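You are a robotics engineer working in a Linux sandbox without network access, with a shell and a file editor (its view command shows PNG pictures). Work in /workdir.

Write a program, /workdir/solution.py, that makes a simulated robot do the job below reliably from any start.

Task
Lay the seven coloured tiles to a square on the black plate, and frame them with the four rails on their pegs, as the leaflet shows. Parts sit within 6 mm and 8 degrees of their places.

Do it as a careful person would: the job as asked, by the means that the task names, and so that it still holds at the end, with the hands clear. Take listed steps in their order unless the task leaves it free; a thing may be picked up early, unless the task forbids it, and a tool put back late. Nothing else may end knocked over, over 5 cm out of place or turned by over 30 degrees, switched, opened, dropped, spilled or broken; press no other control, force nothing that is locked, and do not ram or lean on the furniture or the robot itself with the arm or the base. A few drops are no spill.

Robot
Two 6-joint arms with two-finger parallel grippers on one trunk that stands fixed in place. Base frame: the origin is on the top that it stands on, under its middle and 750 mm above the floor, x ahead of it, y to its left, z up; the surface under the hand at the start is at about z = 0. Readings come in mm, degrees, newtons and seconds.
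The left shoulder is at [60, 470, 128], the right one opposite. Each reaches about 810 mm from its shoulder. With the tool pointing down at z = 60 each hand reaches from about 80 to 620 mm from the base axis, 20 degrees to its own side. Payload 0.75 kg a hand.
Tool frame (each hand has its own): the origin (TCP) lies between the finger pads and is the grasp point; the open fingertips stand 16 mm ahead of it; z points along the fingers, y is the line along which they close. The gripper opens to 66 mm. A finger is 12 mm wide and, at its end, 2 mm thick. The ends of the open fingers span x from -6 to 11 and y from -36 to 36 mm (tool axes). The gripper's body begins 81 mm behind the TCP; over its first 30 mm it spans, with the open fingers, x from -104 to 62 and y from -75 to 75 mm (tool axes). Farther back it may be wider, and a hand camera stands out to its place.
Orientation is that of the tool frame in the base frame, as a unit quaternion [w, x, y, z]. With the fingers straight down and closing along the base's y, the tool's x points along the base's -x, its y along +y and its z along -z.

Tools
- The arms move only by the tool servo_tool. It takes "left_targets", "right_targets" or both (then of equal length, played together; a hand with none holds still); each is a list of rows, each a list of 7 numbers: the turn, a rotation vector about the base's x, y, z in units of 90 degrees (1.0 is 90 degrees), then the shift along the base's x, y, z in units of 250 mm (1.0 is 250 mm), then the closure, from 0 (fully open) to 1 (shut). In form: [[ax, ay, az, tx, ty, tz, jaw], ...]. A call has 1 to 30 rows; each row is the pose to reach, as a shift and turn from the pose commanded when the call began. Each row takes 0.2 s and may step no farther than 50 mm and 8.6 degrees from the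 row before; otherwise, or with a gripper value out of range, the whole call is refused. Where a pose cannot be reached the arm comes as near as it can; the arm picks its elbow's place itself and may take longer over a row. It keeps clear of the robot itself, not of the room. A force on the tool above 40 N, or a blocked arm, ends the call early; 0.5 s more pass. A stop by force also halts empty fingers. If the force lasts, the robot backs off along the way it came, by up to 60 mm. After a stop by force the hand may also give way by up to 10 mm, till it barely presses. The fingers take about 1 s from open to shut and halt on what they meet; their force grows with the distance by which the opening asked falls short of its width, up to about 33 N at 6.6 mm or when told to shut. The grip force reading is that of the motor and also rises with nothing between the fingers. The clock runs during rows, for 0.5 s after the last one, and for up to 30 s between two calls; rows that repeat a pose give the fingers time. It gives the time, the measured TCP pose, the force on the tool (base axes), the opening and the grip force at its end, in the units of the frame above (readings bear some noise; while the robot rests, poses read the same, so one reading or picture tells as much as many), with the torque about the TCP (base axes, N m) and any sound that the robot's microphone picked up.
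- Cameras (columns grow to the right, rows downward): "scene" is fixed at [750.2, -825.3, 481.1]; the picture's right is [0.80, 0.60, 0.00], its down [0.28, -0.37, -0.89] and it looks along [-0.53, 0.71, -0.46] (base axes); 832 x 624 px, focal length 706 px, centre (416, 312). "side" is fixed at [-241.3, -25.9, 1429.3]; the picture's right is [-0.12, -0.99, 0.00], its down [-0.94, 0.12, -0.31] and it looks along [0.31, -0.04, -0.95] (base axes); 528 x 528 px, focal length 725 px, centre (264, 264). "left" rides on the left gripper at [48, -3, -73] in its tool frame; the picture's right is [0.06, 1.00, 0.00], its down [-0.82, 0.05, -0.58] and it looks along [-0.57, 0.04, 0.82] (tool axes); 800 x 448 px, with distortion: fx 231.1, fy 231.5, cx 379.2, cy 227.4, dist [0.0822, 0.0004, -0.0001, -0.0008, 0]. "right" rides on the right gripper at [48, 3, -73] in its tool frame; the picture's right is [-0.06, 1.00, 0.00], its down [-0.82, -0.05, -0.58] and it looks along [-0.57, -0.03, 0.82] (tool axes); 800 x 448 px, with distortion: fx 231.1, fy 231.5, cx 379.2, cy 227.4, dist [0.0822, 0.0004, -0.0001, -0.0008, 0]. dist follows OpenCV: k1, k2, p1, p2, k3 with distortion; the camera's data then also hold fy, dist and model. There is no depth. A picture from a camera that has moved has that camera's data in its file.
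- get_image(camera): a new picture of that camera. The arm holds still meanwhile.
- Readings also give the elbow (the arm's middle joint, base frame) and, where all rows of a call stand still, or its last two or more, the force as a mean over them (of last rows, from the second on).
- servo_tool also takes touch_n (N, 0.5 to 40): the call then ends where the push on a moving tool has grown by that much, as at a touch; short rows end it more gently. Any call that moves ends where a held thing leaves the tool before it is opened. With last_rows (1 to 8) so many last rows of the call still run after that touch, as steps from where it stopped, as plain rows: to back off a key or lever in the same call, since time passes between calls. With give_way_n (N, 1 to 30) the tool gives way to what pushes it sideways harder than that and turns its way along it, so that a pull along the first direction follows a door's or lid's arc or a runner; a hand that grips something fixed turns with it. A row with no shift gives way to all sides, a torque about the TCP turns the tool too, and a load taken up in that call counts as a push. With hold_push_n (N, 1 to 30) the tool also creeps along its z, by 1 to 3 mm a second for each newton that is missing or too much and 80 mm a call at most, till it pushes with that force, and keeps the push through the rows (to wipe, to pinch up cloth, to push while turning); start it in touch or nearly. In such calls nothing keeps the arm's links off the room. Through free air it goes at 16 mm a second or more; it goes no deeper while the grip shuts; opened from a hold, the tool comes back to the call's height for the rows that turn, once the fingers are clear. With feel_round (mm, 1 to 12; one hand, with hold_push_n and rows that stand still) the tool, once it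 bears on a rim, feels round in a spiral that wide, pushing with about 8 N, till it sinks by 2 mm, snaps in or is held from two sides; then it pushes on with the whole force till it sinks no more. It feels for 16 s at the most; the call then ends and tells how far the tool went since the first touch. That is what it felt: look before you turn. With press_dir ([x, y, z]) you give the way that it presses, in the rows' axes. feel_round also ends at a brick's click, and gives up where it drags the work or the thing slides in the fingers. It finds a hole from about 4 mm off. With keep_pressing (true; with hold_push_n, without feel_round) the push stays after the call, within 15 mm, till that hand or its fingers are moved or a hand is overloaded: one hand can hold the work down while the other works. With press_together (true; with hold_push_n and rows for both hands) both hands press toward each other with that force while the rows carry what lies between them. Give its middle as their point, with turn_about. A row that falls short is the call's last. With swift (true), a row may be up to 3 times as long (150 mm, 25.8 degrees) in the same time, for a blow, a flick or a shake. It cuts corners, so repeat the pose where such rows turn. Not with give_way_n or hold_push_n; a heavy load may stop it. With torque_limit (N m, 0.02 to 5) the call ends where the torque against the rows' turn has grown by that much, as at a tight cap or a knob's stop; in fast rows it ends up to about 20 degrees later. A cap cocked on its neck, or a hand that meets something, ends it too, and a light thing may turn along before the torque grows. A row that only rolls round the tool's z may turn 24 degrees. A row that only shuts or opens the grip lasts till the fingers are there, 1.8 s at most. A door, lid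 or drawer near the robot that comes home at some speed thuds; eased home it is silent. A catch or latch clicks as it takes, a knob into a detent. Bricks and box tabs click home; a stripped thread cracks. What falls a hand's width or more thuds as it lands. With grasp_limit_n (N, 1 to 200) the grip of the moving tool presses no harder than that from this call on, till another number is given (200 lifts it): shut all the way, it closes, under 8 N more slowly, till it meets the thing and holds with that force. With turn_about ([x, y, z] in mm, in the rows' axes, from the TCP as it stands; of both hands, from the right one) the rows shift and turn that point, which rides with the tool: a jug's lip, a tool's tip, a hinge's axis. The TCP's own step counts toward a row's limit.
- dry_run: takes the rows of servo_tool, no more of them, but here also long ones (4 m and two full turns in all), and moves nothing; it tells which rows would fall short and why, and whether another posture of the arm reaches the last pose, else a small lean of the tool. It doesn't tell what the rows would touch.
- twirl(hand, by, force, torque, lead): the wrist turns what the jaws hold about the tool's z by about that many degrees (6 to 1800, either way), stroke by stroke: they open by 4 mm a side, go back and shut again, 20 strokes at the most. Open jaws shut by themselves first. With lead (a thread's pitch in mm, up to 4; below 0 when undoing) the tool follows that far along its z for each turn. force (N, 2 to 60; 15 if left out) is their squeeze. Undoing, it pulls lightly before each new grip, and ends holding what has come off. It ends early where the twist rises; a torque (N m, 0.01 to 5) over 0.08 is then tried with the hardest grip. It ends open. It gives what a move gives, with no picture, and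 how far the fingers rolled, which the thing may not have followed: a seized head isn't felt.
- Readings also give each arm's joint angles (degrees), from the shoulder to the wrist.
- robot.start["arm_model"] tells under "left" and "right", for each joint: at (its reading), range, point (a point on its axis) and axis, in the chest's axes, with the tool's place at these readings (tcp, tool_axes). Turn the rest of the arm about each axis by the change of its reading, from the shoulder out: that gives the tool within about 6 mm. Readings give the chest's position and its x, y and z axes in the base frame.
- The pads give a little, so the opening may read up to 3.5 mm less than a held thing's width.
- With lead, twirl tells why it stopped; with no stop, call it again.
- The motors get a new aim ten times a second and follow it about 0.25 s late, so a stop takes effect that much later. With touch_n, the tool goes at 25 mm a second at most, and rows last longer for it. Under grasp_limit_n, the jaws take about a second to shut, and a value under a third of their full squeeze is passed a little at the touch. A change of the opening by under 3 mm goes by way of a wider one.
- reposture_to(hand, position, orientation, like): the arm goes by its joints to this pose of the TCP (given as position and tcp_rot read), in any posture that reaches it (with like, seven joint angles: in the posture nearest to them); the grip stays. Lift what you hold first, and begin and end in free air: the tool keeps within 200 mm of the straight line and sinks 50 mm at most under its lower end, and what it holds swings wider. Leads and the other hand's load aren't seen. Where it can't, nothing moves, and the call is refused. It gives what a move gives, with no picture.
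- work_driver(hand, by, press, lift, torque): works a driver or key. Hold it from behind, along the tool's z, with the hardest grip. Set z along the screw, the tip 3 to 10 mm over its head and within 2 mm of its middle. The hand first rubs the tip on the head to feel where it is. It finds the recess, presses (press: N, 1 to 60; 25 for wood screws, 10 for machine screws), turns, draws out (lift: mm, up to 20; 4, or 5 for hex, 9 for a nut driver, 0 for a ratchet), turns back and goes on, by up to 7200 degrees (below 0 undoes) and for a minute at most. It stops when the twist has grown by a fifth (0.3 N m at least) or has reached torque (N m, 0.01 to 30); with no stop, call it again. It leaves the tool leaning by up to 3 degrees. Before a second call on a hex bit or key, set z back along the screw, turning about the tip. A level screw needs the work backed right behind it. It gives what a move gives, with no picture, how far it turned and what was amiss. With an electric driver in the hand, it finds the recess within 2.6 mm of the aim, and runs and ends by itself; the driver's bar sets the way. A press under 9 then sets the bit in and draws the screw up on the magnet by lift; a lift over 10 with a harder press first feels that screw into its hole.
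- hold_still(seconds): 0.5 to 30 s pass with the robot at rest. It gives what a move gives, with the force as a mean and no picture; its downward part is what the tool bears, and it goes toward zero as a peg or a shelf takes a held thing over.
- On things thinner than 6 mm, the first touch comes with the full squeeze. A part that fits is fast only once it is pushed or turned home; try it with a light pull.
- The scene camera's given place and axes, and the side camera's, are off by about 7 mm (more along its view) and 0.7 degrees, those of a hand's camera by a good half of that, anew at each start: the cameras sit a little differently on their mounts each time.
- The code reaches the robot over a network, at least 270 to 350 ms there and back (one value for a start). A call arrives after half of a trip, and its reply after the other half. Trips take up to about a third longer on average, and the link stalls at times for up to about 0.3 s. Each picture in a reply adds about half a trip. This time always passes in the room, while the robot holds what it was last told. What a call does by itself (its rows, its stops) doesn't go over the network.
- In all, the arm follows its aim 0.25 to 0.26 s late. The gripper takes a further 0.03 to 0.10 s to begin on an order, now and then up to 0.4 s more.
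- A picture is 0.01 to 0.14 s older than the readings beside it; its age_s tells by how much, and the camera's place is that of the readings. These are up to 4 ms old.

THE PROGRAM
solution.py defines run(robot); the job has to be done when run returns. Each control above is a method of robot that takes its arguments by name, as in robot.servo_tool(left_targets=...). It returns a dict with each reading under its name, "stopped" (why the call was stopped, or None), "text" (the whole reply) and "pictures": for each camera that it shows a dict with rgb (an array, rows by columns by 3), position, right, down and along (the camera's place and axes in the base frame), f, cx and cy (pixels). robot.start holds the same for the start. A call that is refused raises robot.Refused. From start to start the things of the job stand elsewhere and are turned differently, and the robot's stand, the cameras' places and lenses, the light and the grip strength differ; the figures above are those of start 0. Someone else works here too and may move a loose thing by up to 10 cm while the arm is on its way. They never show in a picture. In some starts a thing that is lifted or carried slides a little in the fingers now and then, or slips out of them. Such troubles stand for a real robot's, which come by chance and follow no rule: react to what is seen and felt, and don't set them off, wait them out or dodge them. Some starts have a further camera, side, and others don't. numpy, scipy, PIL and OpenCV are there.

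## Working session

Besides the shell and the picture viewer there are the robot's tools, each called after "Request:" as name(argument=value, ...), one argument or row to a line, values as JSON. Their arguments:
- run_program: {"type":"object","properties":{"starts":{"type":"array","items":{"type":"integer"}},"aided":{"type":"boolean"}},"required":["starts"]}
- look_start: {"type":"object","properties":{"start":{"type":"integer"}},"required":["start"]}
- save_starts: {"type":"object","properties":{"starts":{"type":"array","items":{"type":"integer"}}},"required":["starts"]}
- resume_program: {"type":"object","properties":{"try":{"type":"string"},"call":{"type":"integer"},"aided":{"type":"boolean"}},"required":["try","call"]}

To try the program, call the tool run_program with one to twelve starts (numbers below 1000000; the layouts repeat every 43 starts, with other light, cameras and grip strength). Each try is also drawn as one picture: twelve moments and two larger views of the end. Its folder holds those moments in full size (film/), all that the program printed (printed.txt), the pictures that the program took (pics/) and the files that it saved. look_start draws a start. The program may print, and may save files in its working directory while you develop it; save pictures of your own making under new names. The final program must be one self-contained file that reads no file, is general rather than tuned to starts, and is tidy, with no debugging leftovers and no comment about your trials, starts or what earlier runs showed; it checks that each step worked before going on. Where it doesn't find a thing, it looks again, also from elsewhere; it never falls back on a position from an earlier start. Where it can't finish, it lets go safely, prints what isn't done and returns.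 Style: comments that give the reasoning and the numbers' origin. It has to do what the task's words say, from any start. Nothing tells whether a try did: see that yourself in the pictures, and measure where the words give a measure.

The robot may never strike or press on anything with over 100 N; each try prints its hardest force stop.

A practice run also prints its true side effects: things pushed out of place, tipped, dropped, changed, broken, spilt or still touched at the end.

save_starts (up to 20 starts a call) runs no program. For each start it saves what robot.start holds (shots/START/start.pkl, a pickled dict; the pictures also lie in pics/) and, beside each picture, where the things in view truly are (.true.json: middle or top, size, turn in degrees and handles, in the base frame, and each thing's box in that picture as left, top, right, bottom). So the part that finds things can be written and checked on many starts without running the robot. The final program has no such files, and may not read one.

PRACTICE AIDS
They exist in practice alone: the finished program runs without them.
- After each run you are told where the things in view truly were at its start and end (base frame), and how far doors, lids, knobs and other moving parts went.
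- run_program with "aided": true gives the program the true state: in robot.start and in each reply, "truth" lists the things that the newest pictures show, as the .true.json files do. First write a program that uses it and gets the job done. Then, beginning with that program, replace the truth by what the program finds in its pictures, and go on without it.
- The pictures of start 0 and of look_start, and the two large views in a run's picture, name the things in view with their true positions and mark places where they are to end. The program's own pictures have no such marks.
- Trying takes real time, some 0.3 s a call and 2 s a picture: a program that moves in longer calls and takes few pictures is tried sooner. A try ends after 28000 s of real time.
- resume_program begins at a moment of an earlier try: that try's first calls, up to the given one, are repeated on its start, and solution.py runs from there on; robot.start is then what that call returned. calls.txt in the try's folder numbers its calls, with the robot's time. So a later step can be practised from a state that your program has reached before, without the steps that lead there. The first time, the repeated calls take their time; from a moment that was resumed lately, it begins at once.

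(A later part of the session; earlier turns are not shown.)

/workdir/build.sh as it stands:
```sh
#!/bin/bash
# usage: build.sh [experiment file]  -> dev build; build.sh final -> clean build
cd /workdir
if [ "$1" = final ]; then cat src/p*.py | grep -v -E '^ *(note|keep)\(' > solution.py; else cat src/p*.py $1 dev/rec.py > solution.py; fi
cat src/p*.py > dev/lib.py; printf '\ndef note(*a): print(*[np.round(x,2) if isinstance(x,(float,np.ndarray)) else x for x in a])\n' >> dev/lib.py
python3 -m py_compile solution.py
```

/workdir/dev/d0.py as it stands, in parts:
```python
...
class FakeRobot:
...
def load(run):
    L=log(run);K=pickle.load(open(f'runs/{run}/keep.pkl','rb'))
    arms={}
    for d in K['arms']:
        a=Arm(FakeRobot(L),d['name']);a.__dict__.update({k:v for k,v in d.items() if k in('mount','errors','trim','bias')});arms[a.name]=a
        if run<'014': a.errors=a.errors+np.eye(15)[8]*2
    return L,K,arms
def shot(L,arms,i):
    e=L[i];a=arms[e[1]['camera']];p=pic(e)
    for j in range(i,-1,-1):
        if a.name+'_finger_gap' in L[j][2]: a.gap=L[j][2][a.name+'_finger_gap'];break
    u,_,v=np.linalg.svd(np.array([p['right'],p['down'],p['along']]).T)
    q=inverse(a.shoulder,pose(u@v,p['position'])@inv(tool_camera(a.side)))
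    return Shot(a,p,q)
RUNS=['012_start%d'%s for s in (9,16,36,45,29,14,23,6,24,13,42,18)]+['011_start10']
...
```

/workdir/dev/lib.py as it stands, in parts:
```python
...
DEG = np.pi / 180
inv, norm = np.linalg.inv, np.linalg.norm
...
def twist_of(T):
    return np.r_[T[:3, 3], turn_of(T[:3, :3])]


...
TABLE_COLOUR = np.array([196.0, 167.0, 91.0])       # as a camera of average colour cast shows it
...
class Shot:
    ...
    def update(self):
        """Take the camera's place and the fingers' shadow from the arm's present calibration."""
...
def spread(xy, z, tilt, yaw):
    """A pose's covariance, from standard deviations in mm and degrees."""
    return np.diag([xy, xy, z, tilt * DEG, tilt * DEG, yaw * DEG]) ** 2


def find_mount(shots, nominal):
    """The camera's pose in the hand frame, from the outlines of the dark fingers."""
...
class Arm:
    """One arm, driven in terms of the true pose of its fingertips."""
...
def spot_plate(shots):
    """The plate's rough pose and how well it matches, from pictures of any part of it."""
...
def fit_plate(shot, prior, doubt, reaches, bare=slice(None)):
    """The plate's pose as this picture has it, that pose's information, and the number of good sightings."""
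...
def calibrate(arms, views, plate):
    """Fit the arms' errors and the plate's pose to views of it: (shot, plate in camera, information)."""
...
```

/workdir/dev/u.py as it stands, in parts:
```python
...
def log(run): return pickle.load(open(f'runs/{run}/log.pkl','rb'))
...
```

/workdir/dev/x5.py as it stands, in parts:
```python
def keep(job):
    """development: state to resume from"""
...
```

```bash
cd /workdir && for f in dev/x5.py dev/rec.py dev/lay.py dev/u.py dev/v.py dev/d0.py dev/d11.py dev/v2.py dev/v3.py dev/show.py; do echo "#### $f"; cat $f; done
```

```text
#### dev/x5.py

def keep(job):
    """development: state to resume from"""
    robots = [a.robot for a in job.arms]
    for a in job.arms: a.robot = None
    def enc(o):
        if isinstance(o, (Job, Arm, Scene, Planner, Body, Grid, Grasp)):
            if id(o) not in memo:
                memo[id(o)] = None; memo[id(o)] = (type(o).__name__, {k: enc(v) for k, v in o.__dict__.items()})
            return ('@', id(o))
        if isinstance(o, dict): return {'__d': [(enc(k), enc(v)) for k, v in o.items()]}
        if isinstance(o, list): return [enc(v) for v in o]
        if isinstance(o, set): return {'__s': [enc(v) for v in o]}
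        if isinstance(o, np.ndarray) and o.size > 200000: return None
        return o
    memo = {}; root = enc(job)
    KEEP.setdefault('states', {})[len(REC.log) - 1 + KEEP.get('base', 0)] = pickle.dumps((root, memo))
    for a, r in zip(job.arms, robots): a.robot = r
    note('KEPT')
def restore(data, robot):
    root, memo = pickle.loads(data)
    objs = {i: globals()[c].__new__(globals()[c]) for i, (c, _) in memo.items()}
    def dec(o):
        if isinstance(o, tuple) and len(o) == 2 and isinstance(o[0], str) and o[0] == '@': return objs[o[1]]
        if isinstance(o, dict): return {dec(k): dec(v) for k, v in o['__d']} if '__d' in o else {dec(v) for v in o['__s']}
        if isinstance(o, list): return [dec(v) for v in o]
        return o
    for i, (c, d) in memo.items(): objs[i].__dict__.update({k: dec(v) for k, v in d.items()})
    job = dec(root); job.scene.grid = Scene().grid
    for a in job.arms: a.robot = robot
    for p in job.scene.parts:
        fresh = Part(p.name).__dict__
        p.__dict__.update({k: v for k, v in fresh.items() if k not in p.__dict__ or k in ('corners', 'outline', 'offsets', 'samples')})
    job.__dict__.update({k: v for k, v in getattr(Job, 'DEFAULTS', {}).items() if k not in job.__dict__})
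    return job
#### dev/rec.py


# ---- development only: record every reply
import pickle, time, traceback
class Recorder:
    def __init__(s, robot):
        s._r = robot; s.start = robot.start; s.Refused = robot.Refused; s.log = [('start', {}, robot.start)]
    def __getattr__(s, name):
        f = getattr(s._r, name)
        def call(**k):
            r = f(**k)
            keep = dict(r)
            if name == 'get_image':
                p = dict(r['pictures'][k['camera']]); p['png'] = cv2.imencode('.png', p.pop('rgb'), [cv2.IMWRITE_PNG_COMPRESSION, 1])[1]
                keep['pictures'] = {k['camera']: p}
            s.log.append((name, k, keep))
            return r
        return call
NOTES = []
def note(*a):
    NOTES.append(f'[{len(REC.log) - 1}] ' + ' '.join(str(np.round(x, 2)) if isinstance(x, (float, np.ndarray)) else str(x) for x in a))
KEEP = {}
_run = run
def run(robot):
    global REC
    np.set_printoptions(precision=2, suppress=True, linewidth=200)
    REC = Recorder(robot); t = time.time(); c = time.process_time()
    try:
        _run(REC)
    except Exception:
        note(traceback.format_exc()); print('CRASH', traceback.format_exc()[-300:])
    finally:
        note('real', time.time() - t, 'cpu', time.process_time() - c)
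        pickle.dump(REC.log, open('log.pkl', 'wb')); open('notes.txt', 'w').write('\n'.join(NOTES) + '\n')
        pickle.dump(KEEP, open('keep.pkl', 'wb'))
#### dev/lay.py
from u import *
import json
REF={'pink':((118,287),32,(134.85-1.5,281.9-1),173.6),'blue':((447,363),-65,(440.1-1.5,347-1),166.1),'yellow':((173,-157),155,(166.5-1.5,-159.7-1),-63.5),
 'orange':((236,274),-6,(231.7-1.5,280-1),135.4),'red':((199,-88),-95,(199,-88),91.4),'purple':((379,229),-99,(382-1.5,233.2-1),131.7),'green':((126,125),-174,(126,125),51)}
OFF={k:inv(flat(*c,a*DEG))@flat(*m,b*DEG) for k,(c,a,m,b) in REF.items()}
NAMES={'large triangle tile':['pink','blue'],'small triangle tile':['yellow','orange'],'parallelogram tile':['red'],'medium triangle tile':['purple'],'square tile':['green']}
def things(s):
    lists=[json.load(open(f))['things'] for f in sorted(glob.glob(f'shots/{s}/pics/*.true.json'))]
    lists.sort(key=lambda l:-sum('tile' in x['name'] for x in l))
    out={}
    for l in lists:
        for x in l:
            if 'size' in x and x['centre'] not in [y['centre'] for y in out.get(x['name'],[])]: out.setdefault(x['name'],[]).append(x)
    return out
def layout(s):
    th=things(s);P={}
    for n,names in NAMES.items():
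        for x,k in zip(th.get(n,[]),names):
            P[k]=flat(*x['centre'][:2],x['yaw']*DEG,max(0,round(x['centre'][2]-3)))@OFF[k]
    rails=[]
    for x in th['frame rail']:
        span=x['foot_top_z'][1]-x['foot_top_z'][0]
        rails.append((flat(*x['centre'][:2],x['yaw']*DEG,x['centre'][2]-6),x['tilt'],span))
    return th,P,rails
if __name__=='__main__':
    for s in range(43):
        th,P,rails=layout(s);o=[]
        for k,T in list(P.items())+[('rail',r[0]) for r in rails]:
            for side in (1,-1):
                d=T[:2,3]-(60,470*side)
                if norm(d)<200:
                    g=grasps_of(Part(k))[0];ax=(T@g.hand)[:2,1];b=np.arctan2(d[1],d[0])
                    o.append(f"{k} r{norm((T@g.hand)[:2,3]-(60,470*side)):.0f} b{b/DEG*side:.0f} yaw{wrap(np.arctan2(ax[1],ax[0])-np.pi/2-b,np.pi)/DEG*side:.0f}")
        if len(P)<7 or len(rails)<4: o.append(f'only {len(P)} {len(rails)}')
        if o: print(s,*o,sep=' | ')
#### dev/u.py
import sys,pickle,glob; sys.path.insert(0,'dev')
from lib import *
np.set_printoptions(precision=2,suppress=True,linewidth=200)
def log(run): return pickle.load(open(f'runs/{run}/log.pkl','rb'))
def pic(e):
    p=dict(list(e[2]['pictures'].values())[0]);p['rgb']=cv2.imdecode(p['png'],1);return p
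def sheet(ims,cols,scale=1,name='v/a.png'):
    ims=[cv2.resize(np.uint8(np.clip(i,0,255)),None,fx=scale,fy=scale,interpolation=cv2.INTER_AREA if scale<1 else cv2.INTER_CUBIC) for i in ims]
    while len(ims)%cols: ims.append(ims[0]*0)
    cv2.imwrite(name,np.vstack([np.hstack(ims[i:i+cols]) for i in range(0,len(ims),cols)])[:,:,::-1])
def joints(L,name):
    """(call, commanded q, read q, rows) per servo call of one arm"""
    side=1 if name=='left' else -1;sh=np.array([60,470*side,128.])
    rq=lambda r:np.array(r[name+'_joint angles'])[[0,1,3,4,5,6]]*DEG*(-side,1,1,-side,1,-side)
    C=forward(sh,rq(L[0][2]));out=[]
    for i,e in enumerate(L):
        if e[0]=='servo_tool' and name+'_targets' in e[1]:
            Ts=[pose(turn(np.array(r[:3])*90*DEG)@C[:3,:3],C[:3,3]+np.array(r[3:6])*250) for r in e[1][name+'_targets']];C=Ts[-1]
            out.append((i,inverse(sh,C)/DEG,rq(e[2])/DEG,np.array([inverse(sh,T) for T in Ts])/DEG,e[2]))
    return out
#### dev/v.py
from d0 import *
import lib
exec(open('dev/x5.py').read())
def state(run,call=None):
    K=pickle.load(open(f'runs/{run}/keep.pkl','rb'))['states']
    c=max(k for k in K if call is None or k<=call) if call is None or min(K)<=call else min(K)
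    return restore(K[c],None)
def vshot(L,job,i): return shot(L,{a.name:a for a in job.arms},i)
def crop(sh,draws,c,half=110,k=2):
    im=cv2.resize(sh.rgb,None,fx=k,fy=k,interpolation=cv2.INTER_CUBIC)
    for p,T in draws: draw(im,sh,p,T,k=k)
    cs,_=cv2.findContours(cv2.resize(sh.clear,None,fx=k,fy=k),cv2.RETR_LIST,cv2.CHAIN_APPROX_NONE);cv2.drawContours(im,cs,-1,(0,255,255),1)
    return cv2.getRectSubPix(im,(2*half*k,2*half*k),(c[0]*k,c[1]*k))
#### dev/d0.py
from u import *
class FakeRobot:
    def __init__(s,L): s.start=L[0][2]
def load(run):
    L=log(run);K=pickle.load(open(f'runs/{run}/keep.pkl','rb'))
    arms={}
    for d in K['arms']:
        a=Arm(FakeRobot(L),d['name']);a.__dict__.update({k:v for k,v in d.items() if k in('mount','errors','trim','bias')});arms[a.name]=a
        if run<'014': a.errors=a.errors+np.eye(15)[8]*2
    return L,K,arms
def shot(L,arms,i):
    e=L[i];a=arms[e[1]['camera']];p=pic(e)
    for j in range(i,-1,-1):
        if a.name+'_finger_gap' in L[j][2]: a.gap=L[j][2][a.name+'_finger_gap'];break
    u,_,v=np.linalg.svd(np.array([p['right'],p['down'],p['along']]).T)
    q=inverse(a.shoulder,pose(u@v,p['position'])@inv(tool_camera(a.side)))
    return Shot(a,p,q)
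RUNS=['012_start%d'%s for s in (9,16,36,45,29,14,23,6,24,13,42,18)]+['011_start10']
def set_tint(L,K,arms):
    S={i:shot(L,arms,i) for i,t in K['tags'].items() if t=='survey'}
    for a in arms.values():
        t=np.median([s.table/s.table[1] for s in S.values() if s.arm is a],axis=0);a.tint=t/(TABLE_COLOUR/TABLE_COLOUR[1])
    return S
def draw(im,sh,part,T,col=(255,255,255),k=1):
    for f in (at_height(part.outline,part.height),at_height(part.outline,0))[:1+part.is_rail]:
        uv=sh.project(apply(T,f));cv2.polylines(im,[np.int32(((uv+.5)*k-.5)*16)],True,col,1,cv2.LINE_AA,4)
    if part.is_rail:
        for h in HOLES:
            uv=sh.project(apply(T,at_height([h+HOLE_RADIUS*rot_z(a)[:2,0] for a in np.arange(16)*np.pi/8],12)));cv2.polylines(im,[np.int32(((uv+.5)*k-.5)*16)],True,col,1,cv2.LINE_AA,4)
def truth_all(L):
    th={}
    for e in L:
        t=e[2].get('truth') or []
        for x in (t['things'] if isinstance(t,dict) else t):
            if 'size' in x: th[(x['name'],tuple(x['centre']))]=x
    return list(th.values())
#### dev/d11.py
from d0 import *
import lib,time
verbose=len(sys.argv)>1
for run in (['012_start'+sys.argv[1]] if verbose else RUNS[:11]+RUNS[12:]):
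    if not verbose: lib.note=lambda *a: print(*[np.round(x,2) if isinstance(x,(float,np.ndarray)) else x for x in a],end=' | ') if a[0] in('leaflet','board') else None
    L,K,arms=load(run);S=set_tint(L,K,arms);t=time.time()
    sc=Scene();sc.set_plate(K['plate']);shots=list(S.values());sc.find_leaflet(shots);sc.survey(shots)
    th=[x for x in L[0][2]['truth']] if isinstance(L[0][2].get('truth'),list) else []
    th=[x for x in truth_all(L[:35]) if 'tile' in x['name'] or x['name']=='frame rail']
    off=K['plate'][:2,3]-[x for x in truth_all(L) if x['name']=='frame plate'][0]['centre'][:2]
    o=[]
    for p in sc.parts:
        if p.T is None: o.append(p.name+' MISSING');continue
        m=apply(p.T,(0,0,p.height/2))-np.r_[off,0];x=min(th,key=lambda x:norm(m-x['centre']))
        d=m-x['centre']
        if abs(d[2])>1.5 or abs(tilt_of(p.T)/DEG-x['tilt'])>3 or norm(d[:2])>(4 if p.is_rail else 14): o.append(f"{p.name} {d} tilt {tilt_of(p.T)/DEG:.0f}/{x['tilt']}")
    print(run,'%.1fs'%(time.time()-t),'\n   ',*o)
#### dev/v2.py
from v import *
run='018_start36';L=log(run);job=state(run,76);sc=job.scene
rail=min(sc.rails,key=lambda r:norm(r.T[:2,3]-(361,-125)));print(rail.T[:3,3],tilt_of(rail.T)/DEG)
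ims=[]
for i in (79,81):
    sh=vshot(L,job,i)
    for g in [rail.T]+rail.attitudes(level(rail.T)):
        T,s,d=fit_part([sh],rail,g,spread(5,5,6,6),(14,8,4,2,2),sc.parts);print(i,T[:3,3],tilt_of(T)/DEG,s,d)
        if len(ims)%2==0 and g is rail.T or tilt_of(T)>0.7 and len(ims)%2==1: ims.append(crop(sh,[(rail,T)],(380,160),150,2))
sheet(ims,2)
#### dev/v3.py
from v import *
run='018_start11';L=log(run);job=state(run,81);sc=job.scene
rail=Part('rail');g=[g for g in grasps_of(rail) if g.cost==0][0]
ims=[]
for i in (91,95,101):
    sh=vshot(L,job,i);T=sh.hand@inv(g.hand)
    T,s,d=fit_part([sh],rail,T,g.doubt(6,10),(20,14,8,4,2,2),lifted=True);print(i,twist_of(inv(sh.hand)@T@g.hand)/[1,1,1,DEG,DEG,DEG],s,d)
    S,w=part_sightings(sh,rail,T,2,(),True)
    for _,cam,pts,pl,wt in S:
        seen=apply(inv(cam)@T,pts);print(np.round(np.c_[pts,np.sum(pl*seen,1)*sh.f/seen[:,2]],1)[(abs(pts[:,0])>72)|(wt>0.9)].tolist())
    im=cv2.resize(sh.rgb,None,fx=3,fy=3,interpolation=cv2.INTER_CUBIC);draw(im,sh,rail,T,k=3);ims.append(im[:900,960:1360])
sheet(ims,3)
#### dev/show.py
# usage: show.py run i j k ...  (call numbers of pictures; negative = from the end)
from u import *
L=log(sys.argv[1]);P=[i for i,e in enumerate(L) if e[0]=='get_image']
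idx=[P[int(a)] if int(a)<0 else min(P,key=lambda p:abs(p-int(a))) for a in sys.argv[2:]];print(idx)
sheet([pic(L[i])['rgb'][:330,130:630] for i in idx],min(3,len(idx)),1)
```

View /workdir/start0/pics/000_scene.png

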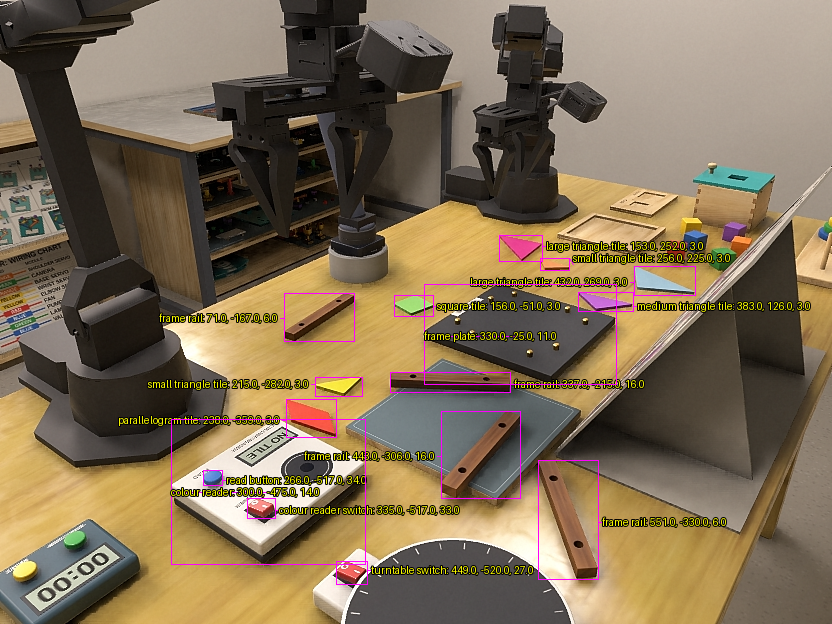

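```bash
cd /workdir && ls runs/018_start11 && tail -n 120 runs/018_start11/notes.txt | cut -c1-190; nproc
```

```text
calls.txt
film
film.png
keep.pkl
log.pkl
notes.txt
pics
printed.txt
solution.py
[467]   held yellow [ 0.45  0.43 -0.25 -0.06  0.31 -0.07] 1.0 1.0 0.27 gap 30.0
[469]   set down [ 0.46 -1.23 -0.4 ]
[476] hand over yellow right at [177.5   5.    0. ] 30.0 13.89
[477] move right [179.88   0.88  56.  ] 30.0 1 miss [-0.1  -0.28 -0.36] None
[478]   measure yellow [177.2    3.39  -0.51] 29.91 tilt 0.02 1.0 0.3
[480]   measure yellow [177.7    3.35  -0.91] 30.1 tilt 0.03 1.0 0.26
[481]   rehearse [ 0.03  0.26 -0.75]
[482]   land [0.39 0.2  1.24] force [0.8 1.2 2.8]
[483]   closed 30.0 30.46
[485]   held yellow [-0.27  0.44 -1.07 -0.04  0.14  0.09] 0.97 0.97 0.26 gap 30.0
[486] move right [180.32   0.63  47.07] 29.91 1 miss [0.77 0.15 1.91] None
[487]   held yellow [-0.21  0.42 -1.21 -0.05  0.23  0.05] 0.97 0.94 0.26 gap 30.0
[489]   set down [-0.35 -0.19  0.91]
[491] TROUBLE no hand can bring the yellow part to its place
[498] hand over yellow right at [177.5   5.    0. ] 30.0 13.89
[499] move right [179.88   0.88  56.  ] 30.0 1 miss [-1.7  -1.24  0.71] None
[500]   measure yellow [176.25   4.86  -0.48] 29.96 tilt 0.01 1.0 0.3
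[502]   measure yellow [176.75   4.66  -0.71] 29.82 tilt 0.02 1.0 0.25
[503]   rehearse [-0.49 -0.29 -0.01]
[504]   land [-0.69 -0.4   0.39] force [0.5 0.3 2.3]
[505]   closed 30.0 30.46
[507]   held yellow [ 1.19  0.46 -0.62 -0.03 -0.22  0.14] 1.0 1.0 0.27 gap 30.0
[508] move right [179.07  -0.12  46.62] 29.86 1 miss [0.5  1.01 2.26] None
[509]   held yellow [ 1.25  0.46 -0.61 -0.06 -0.09  0.19] 0.94 0.94 0.28 gap 30.0
[511]   set down [-0.91  0.09 -1.91]
[518] hand over yellow right at [177.5   5.    0. ] 30.0 13.89
[519] move right [179.88   0.88  56.  ] 30.0 1 miss [0.9  1.2  3.79] None
[520]   measure yellow [175.65   4.19  -0.58] 30.42 tilt 0.02 1.0 0.3
[522]   measure yellow [176.22   4.34  -0.67] 30.49 tilt 0.02 1.0 0.26
[523]   rehearse [ 1.87 -0.22  0.38]
[524]   rehearse [-0.41  0.25  0.21]
[525]   land [ 0.39 -0.62 -0.22] force [1.1 1.2 6.7]
[526]   closed 30.0 30.46
[528]   held yellow [ 0.46  0.47 -0.22  0.   -0.05 -0.09] 1.0 0.94 0.26 gap 30.0
[529] move right [179.73   0.24  46.22] 30.09 1 miss [-0.46  1.55  1.93] None
[530]   held yellow [ 0.51  0.44 -0.31 -0.05  0.09 -0.06] 0.97 0.97 0.27 gap 30.0
[532]   set down [ 0.39 -0.03  1.25]
[539] hand over yellow right at [177.5   5.    0. ] 30.0 13.89
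[540] move right [179.88   0.88  56.  ] 30.0 1 miss [1.19 1.46 3.1 ] None
[541]   measure yellow [176.51   4.72  -0.58] 30.03 tilt 0.01 1.0 0.3
[543]   measure yellow [177.01   5.05  -0.83] 29.98 tilt 0.02 1.0 0.26
[544]   rehearse [-0.91  0.96 -0.71]
[545]   rehearse [-0.04 -0.85  0.21]
[546]   land [ 0.03  0.72 -0.04] force [-0.2  1.1  3.9]
[547]   closed 30.0 30.46
[549]   held yellow [-0.4   0.45 -0.27  0.02  0.19 -0.01] 1.0 1.0 0.25 gap 30.0
[550] move right [180.45   0.68  46.28] 30.01 1 miss [0.02 1.58 3.28] None
[551]   held yellow [-0.41  0.43 -0.12 -0.05  0.28  0.04] 0.91 0.94 0.26 gap 30.0
[553]   set down [-1.19  1.11 -0.64]
[555] TROUBLE no hand can bring the yellow part to its place
[562] hand over yellow right at [177.5   5.    0. ] 30.0 13.89
[563] move right [179.88   0.88  56.  ] 30.0 1 miss [-1.33  1.29  0.26] None
[564]   measure yellow [175.48   5.72  -0.23] 30.23 tilt 0.01 1.0 0.29
[566]   measure yellow [176.4    5.91  -0.89] 30.22 tilt 0.03 1.0 0.25
[567]   rehearse [-1.34  0.05  0.1 ]
[568]   rehearse [1.29 0.05 0.38]
[569]   land [ 0.72  0.25 -0.05] force [0.4 0.5 4.1]
[570]   closed 30.0 30.46
[572]   held yellow [-0.32  0.45 -0.25 -0.01  0.24  0.05] 1.0 1.0 0.25 gap 30.0
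[573] move right [180.37   0.64  46.25] 29.95 1 miss [0.82 0.67 2.2 ] None
[574]   held yellow [-0.32  0.42 -0.14 -0.05  0.34  0.07] 1.0 1.0 0.25 gap 30.0
[576]   set down [ 0.08 -0.45  0.06]
[583] hand over yellow right at [177.5   5.    0. ] 30.0 13.89
[584] move right [179.88   0.88  56.  ] 30.0 1 miss [0.83 1.63 4.1 ] None
[585]   measure yellow [176.64   3.99  -0.43] 29.86 tilt 0.01 1.0 0.3
[587]   measure yellow [176.98   4.3   -0.74] 30.01 tilt 0.02 1.0 0.26
[588]   rehearse [-0.17  0.41 -0.44]
[589]   land [-0.28 -0.16  0.43] force [0.2 0.8 2.4]
[590]   closed 30.0 30.46
[592]   held yellow [ 0.42  0.45 -0.35 -0.03 -0.02  0.12] 1.0 1.0 0.26 gap 30.0
[593] move right [179.73   0.27  46.34] 29.88 1 miss [-0.52  1.2   1.87] None
[594]   held yellow [ 0.47  0.45 -0.5  -0.07  0.13  0.13] 0.97 0.97 0.26 gap 30.0
[596]   set down [-1.18  1.15  0.83]
[603] hand over yellow right at [177.5   5.    0. ] 30.0 13.89
[604] move right [179.88   0.88  56.  ] 30.0 1 miss [-1.12  2.13  2.12] None
[605]   measure yellow [175.45   5.24  -0.57] 30.16 tilt 0.01 1.0 0.3
[607]   measure yellow [176.04   5.39  -0.81] 30.03 tilt 0.03 1.0 0.26
[608]   rehearse [0.13 0.33 0.51]
[609]   land [ 0.33 -0.51 -0.24] force [0.1 1.4 2.6]
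[610]   closed 30.0 30.46
[612]   held yellow [ 0.36  0.47 -0.05  0.02  0.29  0.  ] 1.0 1.0 0.26 gap 30.0
[613] move right [179.8    0.29  46.05] 30.0 1 miss [0.08 1.1  1.9 ] None
[614]   held yellow [ 0.37  0.47 -0.05 -0.05  0.4   0.08] 1.0 1.0 0.26 gap 30.0
[616]   set down [-0.11 -0.25 -0.13]
[618] TROUBLE no hand can bring the yellow part to its place
[625] hand over yellow right at [177.5   5.    0. ] 30.0 13.89
[626] move right [179.88   0.88  56.  ] 30.0 1 miss [-0.12  1.33 -0.47] None
[627]   measure yellow [176.57   4.38  -0.46] 29.96 tilt 0.01 1.0 0.29
[629]   measure yellow [177.22   4.49  -0.69] 29.95 tilt 0.02 1.0 0.26
[630]   rehearse [-0.46 -0.54 -0.15]
[631]   land [1.05 0.95 0.21] force [1.3 0.8 3.4]
[632]   closed 30.0 30.46
[634]   held yellow [-0.78  0.46 -0.21  0.    0.17  0.03] 0.97 0.97 0.25 gap 30.0
[635] move right [180.78   0.87  46.21] 29.97 1 miss [0.33 0.95 2.68] None
[636]   held yellow [-0.72  0.44 -0.34 -0.02  0.21  0.  ] 0.97 0.94 0.26 gap 30.0
[638]   set down [ 0.74  0.51 -0.33]
[645] hand over yellow right at [177.5   5.    0. ] 30.0 13.89
[646] move right [179.88   0.88  56.  ] 30.0 1 miss [-0.38  0.31  3.12] None
[647]   measure yellow [177.22   5.1   -0.37] 29.85 tilt 0.01 1.0 0.3
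[649]   measure yellow [177.59   5.12  -0.75] 29.81 tilt 0.02 1.0 0.25
[650]   rehearse [-0.43 -0.18  0.75]
[651]   land [-0.69  1.24  0.12] force [0.  0.7 7.6]
[652]   closed 30.0 30.46
[654]   held yellow [ 0.56  0.47 -0.04 -0.02 -0.14  0.06] 1.0 1.0 0.26 gap 30.0
[655] move right [179.63   0.19  46.04] 29.94 1 miss [-1.18  0.81  2.68] None
[656]   held yellow [ 0.53  0.48 -0.03 -0.07  0.01  0.16] 1.0 1.0 0.26 gap 30.0
[658]   set down [-0.77  1.61 -0.25]
[665] hand over yellow right at [177.5   5.    0. ] 30.0 13.89
[666] move right [179.88   0.88  56.  ] 30.0 1 miss [0.25 2.03 2.25] None
[667]   measure yellow [176.     6.47  -0.57] 29.79 tilt 0.02 1.0 0.3
[669]   measure yellow [176.4    6.43  -0.72] 29.84 tilt 0.02 1.0 0.25
[670]   rehearse [-0.78  0.52  0.23]
[671]   land [ 0.11 -0.47 -0.39] force [0.9 1.1 7.7]
[672]   closed 30.0 30.46
[674]   held yellow [ 0.74  0.47 -0.29  0.01  0.1   0.09] 1.0 1.0 0.26 gap 30.0
[675] move right [179.47   0.1   46.29] 29.91 1 miss [0.87 0.83 1.48] None
[676]   held yellow [ 0.77  0.47 -0.28 -0.01  0.1   0.17] 1.0 1.0 0.27 gap 30.0
[678]   set down [-2.25  1.17  1.01]
[680] TROUBLE no hand can bring the yellow part to its place
[681] real 1390.92 cpu 42.11
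2
```

```bash
cd /workdir && grep -v "^\[[0-9]*\]   measure" runs/018_start11/notes.txt | sed -n 30,190p | cut -c1-150
```

```text
[42] move right [ 270. -440.  210.] 45.0 1 miss [-3.65  1.06  2.49] None
[43] move left [298.66 122.36 184.01] -55.53 1 miss [ 0.2  -0.22 -1.05] None
[44] left 0 n 151 [ 9.02 -5.15  1.13  0.3  -2.14  0.97]
[45] move left [302.76 132.14 150.15] -2.55 1 miss [1.25 0.83 0.68] None
[46] left 55 n 129 [0.42 1.32 0.1  0.22 0.1  0.13]
[47] move left [306.93 135.41 117.28] 46.37 1 miss [-0.05  0.19  0.4 ] None
[48] left 100 n 132 [ 0.34  0.05 -0.27  0.02 -0.16  0.01]
[49] move left [323.42  78.47  93.94] -30.88 1 miss [ 1.34 -1.11  0.52] None
[50] left 25 n 113 [ 0.24 -0.12  0.33  0.08  0.07  0.01]
[51] move left [283.83 120.02 150.15] -109.14 1 miss [-2.    1.11 -0.67] None
[52] left -55 n 122 [ 0.4  -0.12  0.01 -0.16  0.05 -0.03]
[53] move left [279.57 116.43 117.28] -158.1 1 miss [0.11 1.17 0.08] None
[54] left -100 n 111 [ 0.12 -0.06 -0.03 -0.05  0.12  0.06]
[54] calibrated left [0.25 0.33 0.31 0.35 0.35 0.32] [ 0.55 -0.03  0.03 -2.04  0.8   1.42  0.31  2.65  0.73  1.11  0.25  0.08  0.14  0.13  0.01]
[54] leaflet [184.   -15.6    0.02] 1643.8
[54] board 0.68 387.5 -157.5 -90.0
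[54] spot pink 0.93 [103.53 139.29   2.19] 0.16
[54] spot blue 0.85 [308.11 336.99   3.93] 0.07
[54] spot yellow 0.8 [207.37 -93.57   4.06] 0.05
[54] spot orange 0.83 [396.43 345.88   3.96] 0.03
[54] spot red 0.87 [  76.72 -160.52    2.85] 0.08
[54] spot purple 0.93 [364.38 238.26   2.09] 0.05
[54] spot green 0.91 [262.91 238.6    2.59] 0.06
[54] spot rail 0.93 [ 315.1  -157.94   16.1 ] 0.03
[54] spot rail 0.86 [ 350.02 -177.54   22.96] 5.24
[54] spot rail 0.82 [ 413.48 -157.72   16.02] 0.04
[54] spot rail 0.64 [ 505.53 -210.11   13.56] 8.08
[54] KEPT
[54] fetch rail right 4.47 4.12
[55] move left [270. 440. 210.] -45.0 1 miss [ 0.25 -2.86  1.26] None
[56] move right [ 413.55 -177.72   73.62] -89.82 1 miss [ 1.5  -2.05 -2.63] None
[60]   rehearse [-0.36  1.25  0.08]
[61]   rehearse [ 0.33 -0.98  1.24]
[62]   land [ 0.22  0.11 -0.52] force [0.1 0.5 2.6]
[63]   closed 16.7 18.0
[65]   held rail [-1.02  0.01  0.83  0.01  0.11 -0.19] 0.73 0.74 0.36 gap 16.7
[66] move right [400.38  66.47  70.75] -89.66 1 miss [-2.67  1.3  -1.94] None
[67]   held rail [-0.92  0.03  1.04  0.04  0.11 -0.24] 0.72 0.72 0.5 gap 16.7
[67]   plate [0.08 0.25 0.46 0.1  0.11 0.14] 42
[69]   held rail [-0.74 -0.    1.4   0.02  0.09 -0.24] 0.72 0.72 0.49 gap 16.7
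[69]   plate [0.43 0.5  0.61 0.08 0.08 0.17] 29
[70]   rehearse [ 0.19 -0.39  0.92]
[71]   entry [-0.23 -0.28  0.06] [-0.4  0.2  2.4]
[72]   seat [0.41 0.64 7.29] [-0.8 -1.7 14.8]
[74]   held rail [-1.02  0.06  1.43  0.03  0.26 -0.03] 0.72 0.72 0.49 gap 16.7
[74]   plate [0.57 0.44 0.61 0.09 0.08 0.17] 21
[75]   rehearse [-0.26 -0.87 -0.15]
[76]   entry [-0.72 -0.51 -1.44] [0.2 1.  2.1]
[77]   seat [-0.05 -0.05  0.7 ] [-0.6 -0.5  4.2]
[81]   plate [0.08 0.23 0.44 0.07 0.1  0.22] 70
[81]   laid rail [-0.05  0.16  0.22 -0.13] 1.0 0.16
[81] KEPT
[81] fetch rail right 0.0 0.0
[83] move right [ 350.   -177.5    78.46] 90.75 1 miss [1.08 0.61 3.11] None
[87]   rehearse [-0.44 -0.23 -0.41]
[88]   land [-0.44 -0.74  1.44] force [1.1 0.6 3.1]
[89]   closed 16.7 18.0
[91]   held rail [ 1.01 -0.02 -0.61  0.03 -0.04 -0.25] 0.94 0.94 0.15 gap 16.7
[92] move right [335.55   3.05  70.44] 0.61 1 miss [ 0.9  -0.85 -2.78] None
[93]   held rail [ 1.67 -0.08 -1.01  0.03  0.08 -0.23] 0.89 0.89 0.18 gap 16.7
[93]   plate [ 0.56 -0.04  0.19  0.03  0.02 -0.03] 41
[93]   laid rail [-0.05  0.16  0.22 -0.13] 0.0 2.26
[95]   held rail [ 1.78 -0.06 -0.89  0.    0.34 -0.28] 0.83 0.83 0.18 gap 16.7
[95]   plate [ 0.41  0.06  0.29 -0.02 -0.01  0.12] 31
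[95]   laid rail [-0.05  0.16  0.22 -0.13] 0.0 2.26
[96]   rehearse [-0.89 -0.74 -1.01]
[97]   rehearse [-0.42 -0.08  0.21]
[98]   entry [0.26 1.24 0.91] [2.2 3.1 6.4]
[99]   seat [0.68 1.22 6.4 ] [ -5.3 -10.4   9.1]
[101]   held rail [ 2.63 -0.05 -0.42 -0.02 -4.08  0.1 ] 0.47 0.82 0.6 gap 16.7
[101]   plate [ 0.45  0.22  0.09 -0.03 -0.02  0.08] 33
[101]   laid rail [-0.05  0.16  0.22 -0.13] 0.0 2.26
[102]   rehearse [ 0.85 -0.27 -1.26]
[103]   rehearse [-0.95 -0.1   0.82]
[104]   entry [ 0.88 -0.32 -1.08] [1.2 0.4 2.6]
[105]   seat [1.4  0.28 0.21] [ 2.6  4.5 10. ]
[109]   plate [0.49 0.19 0.15 0.03 0.05 0.12] 86
[109]   laid rail [-0.08  0.4   0.28 -0.15] 1.0 0.16
[109]   laid rail [0.5  0.31 0.02 0.13] 1.0 0.76
[109] KEPT
[110] fetch pink left 0.0 0.0
[111] move right [ 270. -440.  210.] 45.0 1 miss [ 0.75 -0.55  2.63] None
[112] move left [101.48 129.41  55.67] -11.77 2 miss [0.62 0.44 1.03] None
[116]   rehearse [-0.4   0.38 -0.47]
[117]   land [-1.02 -0.32  0.01] force [-0.1 -0.7  2.7]
[118]   closed 61.8 62.46
[120]   held pink [ 0.52 -1.36 -0.11  0.19 -0.03  0.14] 0.98 0.98 0.17 gap 61.8
[120]   staging [-0.25  0.    1.2 ] room 2.56
[121] move left [352.63  88.37  60.45] -89.87 1 miss [-1.99  0.47 -2.85] None
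[122]   held pink [ 0.43 -1.4  -0.09  0.38 -0.06  0.19] 0.89 0.89 0.18 gap 61.8
[122]   plate [ 0.45 -0.38  0.28 -0.02  0.01  0.01] 63
[122]   laid rail [-0.08  0.4   0.28 -0.15] 0.54 0.54
[122]   laid rail [ 0.16 -0.05  0.07  0.06] 1.0 0.28
[122]   staging [-0.75  0.    1.2 ] room 2.59
[124]   held pink [ 0.46 -1.42  0.04  0.41 -0.1   0.25] 0.87 0.87 0.19 gap 61.8
[124]   plate [ 0.55 -0.29  0.38  0.02 -0.02  0.01] 23
[124]   laid rail [ 0.18 -0.15  0.17  0.03] 0.75 0.43
[124]   laid rail [ 0.38 -0.01  0.02  0.02] 0.97 0.22
[124]   staging [-0.5  0.   1.2] room 2.52
[125]   rehearse [-0.38 -0.3  -0.1 ]
[126]   land [-0.06  0.02  1.1 ] force [ 1.1 -1.5  2.6]
[128]   released at [-7.04 10.84 -0.39 -0.44]
[130]   plate [ 0.35 -0.33  0.23 -0.02 -0.    0.01] 71
[130]   laid pink [-6.78 11.17 -0.21 -0.44] 1.0 0.17
[130]   laid rail [ 0.04 -0.45  0.04 -0.06] 0.73 0.4
[130]   laid rail [ 0.45 -0.1  -0.05 -0.01] 1.0 0.19
[130] KEPT
[130] nudge pink 0 left 0.19 from [-6.78 11.17 -0.21 -0.44]
[131] move left [337.36 112.31  60.01] -134.84 1 miss [-0.67 -0.39  1.27] None
[133]   rehearse [ 0.13 -0.07  0.16]
[134]   land [-1.3  -0.33 -0.02] force [ 0.8 -0.8  3.3]
[135]   pushed 28.62 28.6 gave -0.28 force [-1.3  0.1  5.5]
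[139]   plate [ 0.41 -0.61  0.08  0.    0.03 -0.01] 97
[139]   laid pink [1.21 3.91 0.01 0.32] 0.78 0.52
[139]   laid rail [ 0.04 -0.45  0.04 -0.06] 0.47 1.06
[139]   laid rail [ 0.36 -0.12  0.29 -0.04] 1.0 0.21
[139] KEPT
[139] fetch blue left 0.0 0.0
[141] move left [316.45 331.29  57.44] 55.63 1 miss [-2.54 -3.36  0.31] None
[145]   rehearse [-0.19 -0.31  0.56]
[146]   land [ 0.52 -0.66  0.02] force [-0.2  0.6  8.6]
[147]   closed 61.8 62.46
[149]   held blue [-0.55 -0.58 -0.05 -0.04 -0.11 -0.05] 0.94 0.94 0.17 gap 61.8
[149]   staging [-5.   7.   1.2] room 2.4
[151] move left [323.31  50.17  60.33] -179.82 1 miss [-1.    0.16 -1.3 ] None
[152]   held blue [-0.49 -0.46  0.17 -0.09 -0.13 -0.02] 0.92 0.92 0.17 gap 61.8
[152]   plate [ 0.1  -0.41 -0.17  0.02  0.04 -0.05] 50
[152]   laid pink [1.09 4.02 0.04 0.07] 1.0 0.24
[152]   laid rail [-0.04  0.06  0.16  0.02] 0.93 0.4
[152]   laid rail [ 0.36 -0.12  0.29 -0.04] 0.0 2.26
[152]   staging [-5.25  7.75  1.2 ] room 2.19
[154]   held blue [-0.48 -0.49  0.24 -0.12 -0.19  0.02] 0.94 0.94 0.17 gap 61.8
[154]   plate [ 0.02 -0.08 -0.04  0.    0.01  0.04] 42
[154]   laid pink [1.09 4.02 0.04 0.07] 0.6 1.53
[154]   laid rail [ 0.19 -0.02  0.23 -0.11] 0.7 0.32
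[154]   laid rail [ 0.36 -0.12  0.29 -0.04] 0.0 2.26
[154]   staging [-5.25  7.75  1.2 ] room 2.18
[155]   rehearse [0.77 0.72 0.6 ]
[156]   rehearse [-0.68  0.11  0.3 ]
[157]   land [-0.52 -0.41 -0.3 ] force [ 0.3 -1.5  2.4]
[159]   released at [-5.61  7.28  0.04 -0.1 ]
[161]   plate [ 0.14 -0.42 -0.1   0.04  0.05 -0.05] 64
[161]   laid pink [1.04 4.01 0.04 0.04] 1.0 0.24
[161]   laid blue [-5.61  7.36 -0.08 -0.03] 1.0 0.17
[161]   laid rail [ 0.19 -0.02  0.23 -0.11] 0.59 0.23
[161]   laid rail [ 0.36 -0.12  0.29 -0.04] 0.0 2.26
[161] KEPT
[161] nudge blue 1 left 0.2 from [-5.61  7.36 -0.08 -0.03]
[162] move left [295.1   64.98  59.72] -134.9 1 miss [-1.39 -1.16  0.45] None
[164]   rehearse [-0.43 -0.2   0.86]
[165]   land [ 0.53  1.42 -0.46] force [ 0.6 -0.9  2.9]
[166]   pushed 31.32 30.5 gave 0.25 force [ 0.4 -0.6  7.4]
[170]   plate [ 0.45 -0.15 -0.13  0.01  0.05 -0.01] 83
[170]   laid pink [-0.31  3.37 -0.    1.19] 1.0 0.22
[170]   laid blue [ 2.16 -1.2   0.03  0.03] 0.92 0.2
[170]   laid rail [ 0.26 -0.58  0.33  0.04] 1.0 0.26
[170]   laid rail [ 0.31 -0.27  0.05  0.43] 0.93 0.67
[170] nudge pink 0 left 0.0 from [-0.31  3.37 -0.    1.19]
[171] move left [342.64 103.35  59.66] -134.86 1 miss [ 0.17 -0.72  1.78] None
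[173]   rehearse [-0.57 -0.15  0.4 ]
[174]   land [ 0.3   1.49 -0.46] force [ 1.7 -1.6  3.1]
```

```bash
cd /workdir && ls runs; for r in runs/*start18; do echo $r; grep -v "move" $r/notes.txt | head -40 | cut -c1-200; done
```

```text
002_start1
005_start0
006_start0
007_start0
007_start4
008_start2
008_start3
008_start8
008_start9
009_start17
009_start3
009_start8
009_start9
010_start3
010_start8
010_start9
011_start10
012_start13
012_start14
012_start16
012_start18
012_start23
012_start24
012_start29
012_start36
012_start42
012_start45
012_start6
012_start9
013_start14
013_start36
013_start9
014_start0
015_start36
016_start36
017_start11
017_start17
017_start36
018_start11
018_start17
018_start36
019_start0
020_start11
runs/012_start18
[16] left mount [-1.45 -3.3   2.   -0.05  0.38 -0.13]
[31] right mount [-3.29  1.3  10.07 -0.03 -0.35  0.2 ]
[32] plate [335.   5.] 0.0 0.76
[34] left 0 0 None miss [-2.75 -2.99 -9.85] n 107 [-17.26   6.32   7.57  -3.45   2.45   2.52]
[36] left 55 0 None miss [-0.47  1.89  5.18] n 81 [-11.95   1.05   6.58  -0.99  -6.55  -0.49]
[38] left -55 0 None miss [0.32 1.2  0.06] n 101 [-1.65  1.8  -2.42 -0.21  0.78  0.04]
[41] left 100 0 None miss [-0.58  2.19  0.23] n 103 [ 3.46  2.18 -0.44  0.62  0.26  0.23]
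[44] left -100 0 None miss [-0.85  0.66 -2.99] n 70 [ 0.1   0.56  0.4   0.48  0.36 -0.02]
[46] left 25 0 None miss [ 1.92 -0.05 -7.28] n 97 [ 0.71 -0.14 -0.12  0.4   0.09  0.17]
[49] right 0 0 None miss [ -0.37   0.2  -12.05] n 85 [ 10.48 -23.75   6.78  -0.15  -6.53  -2.5 ]
[51] right 55 0 None miss [-0.02  0.61  5.11] n 132 [ 3.04  7.07 -9.54 -1.72  2.15  1.71]
[53] right -55 0 None miss [ 0.43 -1.71 -2.63] n 105 [-3.49 -2.83 11.05 -0.3   1.34  0.8 ]
[56] right 100 0 None miss [-1.5   0.68  0.15] n 93 [  3.36  -2.55 -11.72  -0.13   0.2    0.24]
[59] right -100 0 None miss [ 1.59 -2.22  0.46] n 86 [-6.52  1.22 12.48 -4.43 -2.88 -3.15]
[61] right 25 0 None miss [-0.04 -1.18 -5.73] n 76 [-0.11  6.67 -5.66 -1.13 -0.02  0.28]
[62] plate [323.01  28.57] -0.47 res [1.82 2.83 6.19 3.14 3.72 4.2 ]
[62] left [-1.17  0.29  0.24  3.76  1.26  1.58 -0.84  0.48 -1.41  0.96 -0.31  0.49  0.02 -0.06  0.01] lag [-1.08 -0.99  0.85  0.72 -1.77 -0.53 -0.78  0.73  1.73  1.08 -1.08 -0.01]
[62] right [-0.88  0.08 -0.12  5.06 -0.44 -0.31  0.84 -0.48 -2.64 -1.04  2.96  0.71 -0.01  0.48 -0.  ] lag [ 0.42 -0.83  0.04 -0.9  -0.91  0.74  0.61  0.76  0.53 -0.78 -0.44  0.91]
[129] real 271.36 cpu 5.36
```

```bash
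cd /workdir && ./build.sh dev/x5.py && cat > dev/f1.py <<'EOF'
from d0 import *
import lib,time
def calib(run,verbose=False):
    L=log(run);K=pickle.load(open(f'runs/{run}/keep.pkl','rb'));tags=K['tags']
    arms={n:Arm(FakeRobot(L),n) for n in ('left','right')}
    pics=[i for i,e in enumerate(L) if e[0]=='get_image' and e[1]['camera'] in arms]
    if verbose: print([(i,L[i][1]['camera'],tags.get(i)) for i in pics])
    return L,K,arms,pics
if __name__=='__main__':
    calib('012_start18',True)
EOF
python3 dev/f1.py
```

```text
[(4, 'left', 'survey'), (6, 'left', 'survey'), (8, 'left', 'survey'), (10, 'left', 'survey'), (12, 'left', 'survey'), (15, 'left', None), (19, 'right', 'survey'), (21, 'right', 'survey'), (23, 'right', 'survey'), (25, 'right', 'survey'), (27, 'right', 'survey'), (30, 'right', None), (34, 'left', None), (36, 'left', None), (38, 'left', None), (41, 'left', None), (44, 'left', None), (46, 'left', None), (49, 'right', None), (51, 'right', None), (53, 'right', None), (56, 'right', None), (59, 'right', None), (61, 'right', None), (65, 'left', 'p45'), (83, 'left', 'touch'), (89, 'left', 'hover'), (91, 'left', 'hover'), (93, 'left', 'hover'), (98, 'right', 'p45'), (116, 'right', 'touch'), (122, 'right', 'hover'), (124, 'right', 'hover'), (126, 'right', 'hover'), (128, 'right', 'hover')]
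```

```bash
cd /workdir && cat > dev/f1.py <<'EOF'
from d0 import *
import lib,time
def calib(run,verbose=False):
    L=log(run);K=pickle.load(open(f'runs/{run}/keep.pkl','rb'));tags=K['tags']
    arms={n:Arm(FakeRobot(L),n) for n in ('left','right')}
    pics=[i for i,e in enumerate(L) if e[0]=='get_image' and e[1]['camera'] in arms]
    S={i:shot(L,arms,i) for i in pics[:24]}
    out=''
    for n,a in arms.items():
        own=[S[i] for i in pics[:12] if S[i].arm is a];nom=a.mount
        a.mount=find_mount(own,a.mount);out+=f' {n} {twist_of(inv(nom)@a.mount)/[1,1,1,DEG,DEG,DEG]}'
        a.tint=np.median([s.table/s.table[1] for s in own[:5]],axis=0)*TABLE_COLOUR[1]/TABLE_COLOUR
    for s in S.values(): s.update()
    plate,score=spot_plate([S[i] for i in pics[2:5]+pics[8:11]])
    views=[]
    for n,a in arms.items():
        own=0
        for i in pics[12:24]:
            sh=S[i]
            if sh.arm is not a or tags.get(i): continue
            sh.update()
            guess,reaches=(plate,(10,6,3,2)) if own>=2 else (spot_plate([sh])[0],(24,14,8,5,3,2))
            seen,info,good,wanted=fit_plate(sh,guess,spread(15,15,5,5),reaches)
            if verbose: print(i,n,good,wanted,twist_of(inv(plate)@seen)/[1,1,1,DEG,DEG,DEG])
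            if good>50:
                views.append((sh,inv(sh.camera)@seen,info));plate,misses=calibrate(list(arms.values()),views,plate);own+=1
    print(run,out,'plate',plate[:2,3],'worst',norm(misses,axis=1))
    return L,S,arms,plate
if __name__=='__main__':
    for r in (['012_start'+sys.argv[1]] if len(sys.argv)>1 else RUNS[:12]): calib(r,len(sys.argv)>1)
EOF
python3 dev/f1.py; python3 dev/f1.py 18
```

```text
012_start9  left [ 0.33  3.07 -3.63 -0.15 -0.14  0.02] right [-2.28  2.   -1.36 -0.    0.01  0.34] plate [275.54  21.75] worst [1.02 1.36 1.42 0.83 0.97 1.32 0.96 0.95 1.01 0.75 0.52 1.25]
012_start16  left [-1.84 -1.34 -1.28  0.15  0.02 -0.3 ] right [-1.13  0.03  1.11 -0.15 -0.37  0.31] plate [320.66  74.79] worst [0.38 0.56 0.88 0.76 0.67 0.95 0.45 0.87 0.83 0.72 0.9  1.17]
012_start36  left [-2.3   0.05  0.65 -0.05  0.34 -0.08] right [ 2.04 -0.06 -4.98 -0.39 -0.29 -0.05] plate [330.06  75.9 ] worst [0.92 0.7  0.51 0.82 0.58 0.41 0.5  0.97 0.6  0.59 0.98 0.47]
012_start45  left [ 1.9   3.45 -4.08  0.48  0.59 -0.31] right [ 0.73  5.18  2.3  -0.18 -0.48 -0.4 ] plate [331.61  27.63] worst [0.57 0.72 0.53 0.96 0.62 1.02 0.45 0.98 0.63 0.84 0.95 1.05]
012_start29  left [ 2.58  1.64  6.01 -0.12  0.32 -0.06] right [ 0.53  0.24  0.71 -0.15  0.13 -0.07] plate [325.    72.43] worst [0.9  0.84 0.69 1.   0.52 0.38 0.69 1.14 0.51 0.61 0.65 0.85]
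012_start14  left [ 1.06  0.63  4.1  -0.01  0.06 -0.15] right [ 0.42  1.48 -8.24  0.08 -0.26 -0.28] plate [335.06  31.56] worst [0.97 0.8  0.59 1.09 1.12 0.83 0.58 0.76 0.82 0.39 1.11 0.68]
012_start23  left [-2.22 -1.42  3.34 -0.01  0.03  0.06] right [ 2.11  0.67  2.27  0.03  0.06 -0.05] plate [323.56  28.34] worst [0.98 1.24 0.89 1.2  0.97 0.98 0.71 0.79 0.58 0.78 0.71 1.37]
012_start6  left [-2.34  1.72  1.2   0.09  0.22 -0.16] right [ 0.48 -0.55  2.84  0.05 -0.21  0.15] plate [329.08  76.22] worst [0.8  0.81 0.69 1.04 0.56 0.7  0.73 0.81 0.64 0.58 0.99 0.69]
012_start24  left [-1.84 -2.96  6.46 -0.1   0.47  0.2 ] right [-3.92 -0.54 -1.8   0.1  -0.75 -0.2 ] plate [329.89  71.87] worst [0.61 0.51 0.69 0.59 0.76 0.43 0.55 0.87 0.95 0.81 0.66 1.69]
012_start13  left [-0.44  2.27  0.43  0.6   0.3  -0.42] right [ 1.36  0.4   0.44  0.15 -0.32 -0.73] plate [278.41 -76.03] worst [1.07 1.04 0.68 1.   0.85 0.49 0.59 1.27 0.72 0.89 1.1  1.2 ]
012_start42  left [-5.95 -1.18  2.26  0.05  0.27  0.09] right [ 0.02  2.41  7.61  0.11 -0.22 -0.07] plate [329.24  77.04] worst [0.69 0.6  0.75 0.9  0.72 0.78 1.34 0.78 0.95 0.61 0.88 1.29]
012_start18  left [-3.59  2.91 -0.89  0.38  0.13 -0.06] right [ 1.56 -1.43  6.63 -0.34 -0.07  0.19] plate [321.94  29.17] worst [ 0.99 15.84  1.98  2.24 16.51  2.13 15.22  6.43 12.99  5.12 17.04  7.16]
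34 left 107 123 [-17.43   6.08   3.58  -3.45   2.45   2.51]
36 left 81 109 [-11.54   0.89   6.37  -1.03  -6.58  -0.53]
38 left 101 120 [-1.69  1.62 -2.63 -0.21  0.71  0.07]
41 left 105 121 [ 3.49  2.22 -0.64  0.56  0.25  0.19]
44 left 60 84 [ 1.88  0.24  7.56  0.22 -4.7  -0.28]
46 left 97 104 [ 1.55 -0.44  0.39  0.45  0.08  0.3 ]
49 right 84 125 [ 10.64 -25.57   2.86  -0.19  -6.54  -2.71]
51 right 132 118 [ 2.92  6.96 -9.81 -1.59  2.16  1.69]
53 right 105 115 [-3.58 -2.97 10.43 -0.19  1.4   0.85]
56 right 93 92 [  3.38  -2.52 -11.91  -0.11   0.17   0.21]
59 right 86 119 [-6.31  0.92 12.2  -4.38 -2.87 -3.09]
61 right 76 71 [-0.03  6.76 -5.63 -1.12  0.    0.33]
012_start18  left [-3.59  2.91 -0.89  0.38  0.13 -0.06] right [ 1.56 -1.43  6.63 -0.34 -0.07  0.19] plate [321.94  29.17] worst [ 0.99 15.84  1.98  2.24 16.51  2.13 15.22  6.43 12.99  5.12 17.04  7.16]
```

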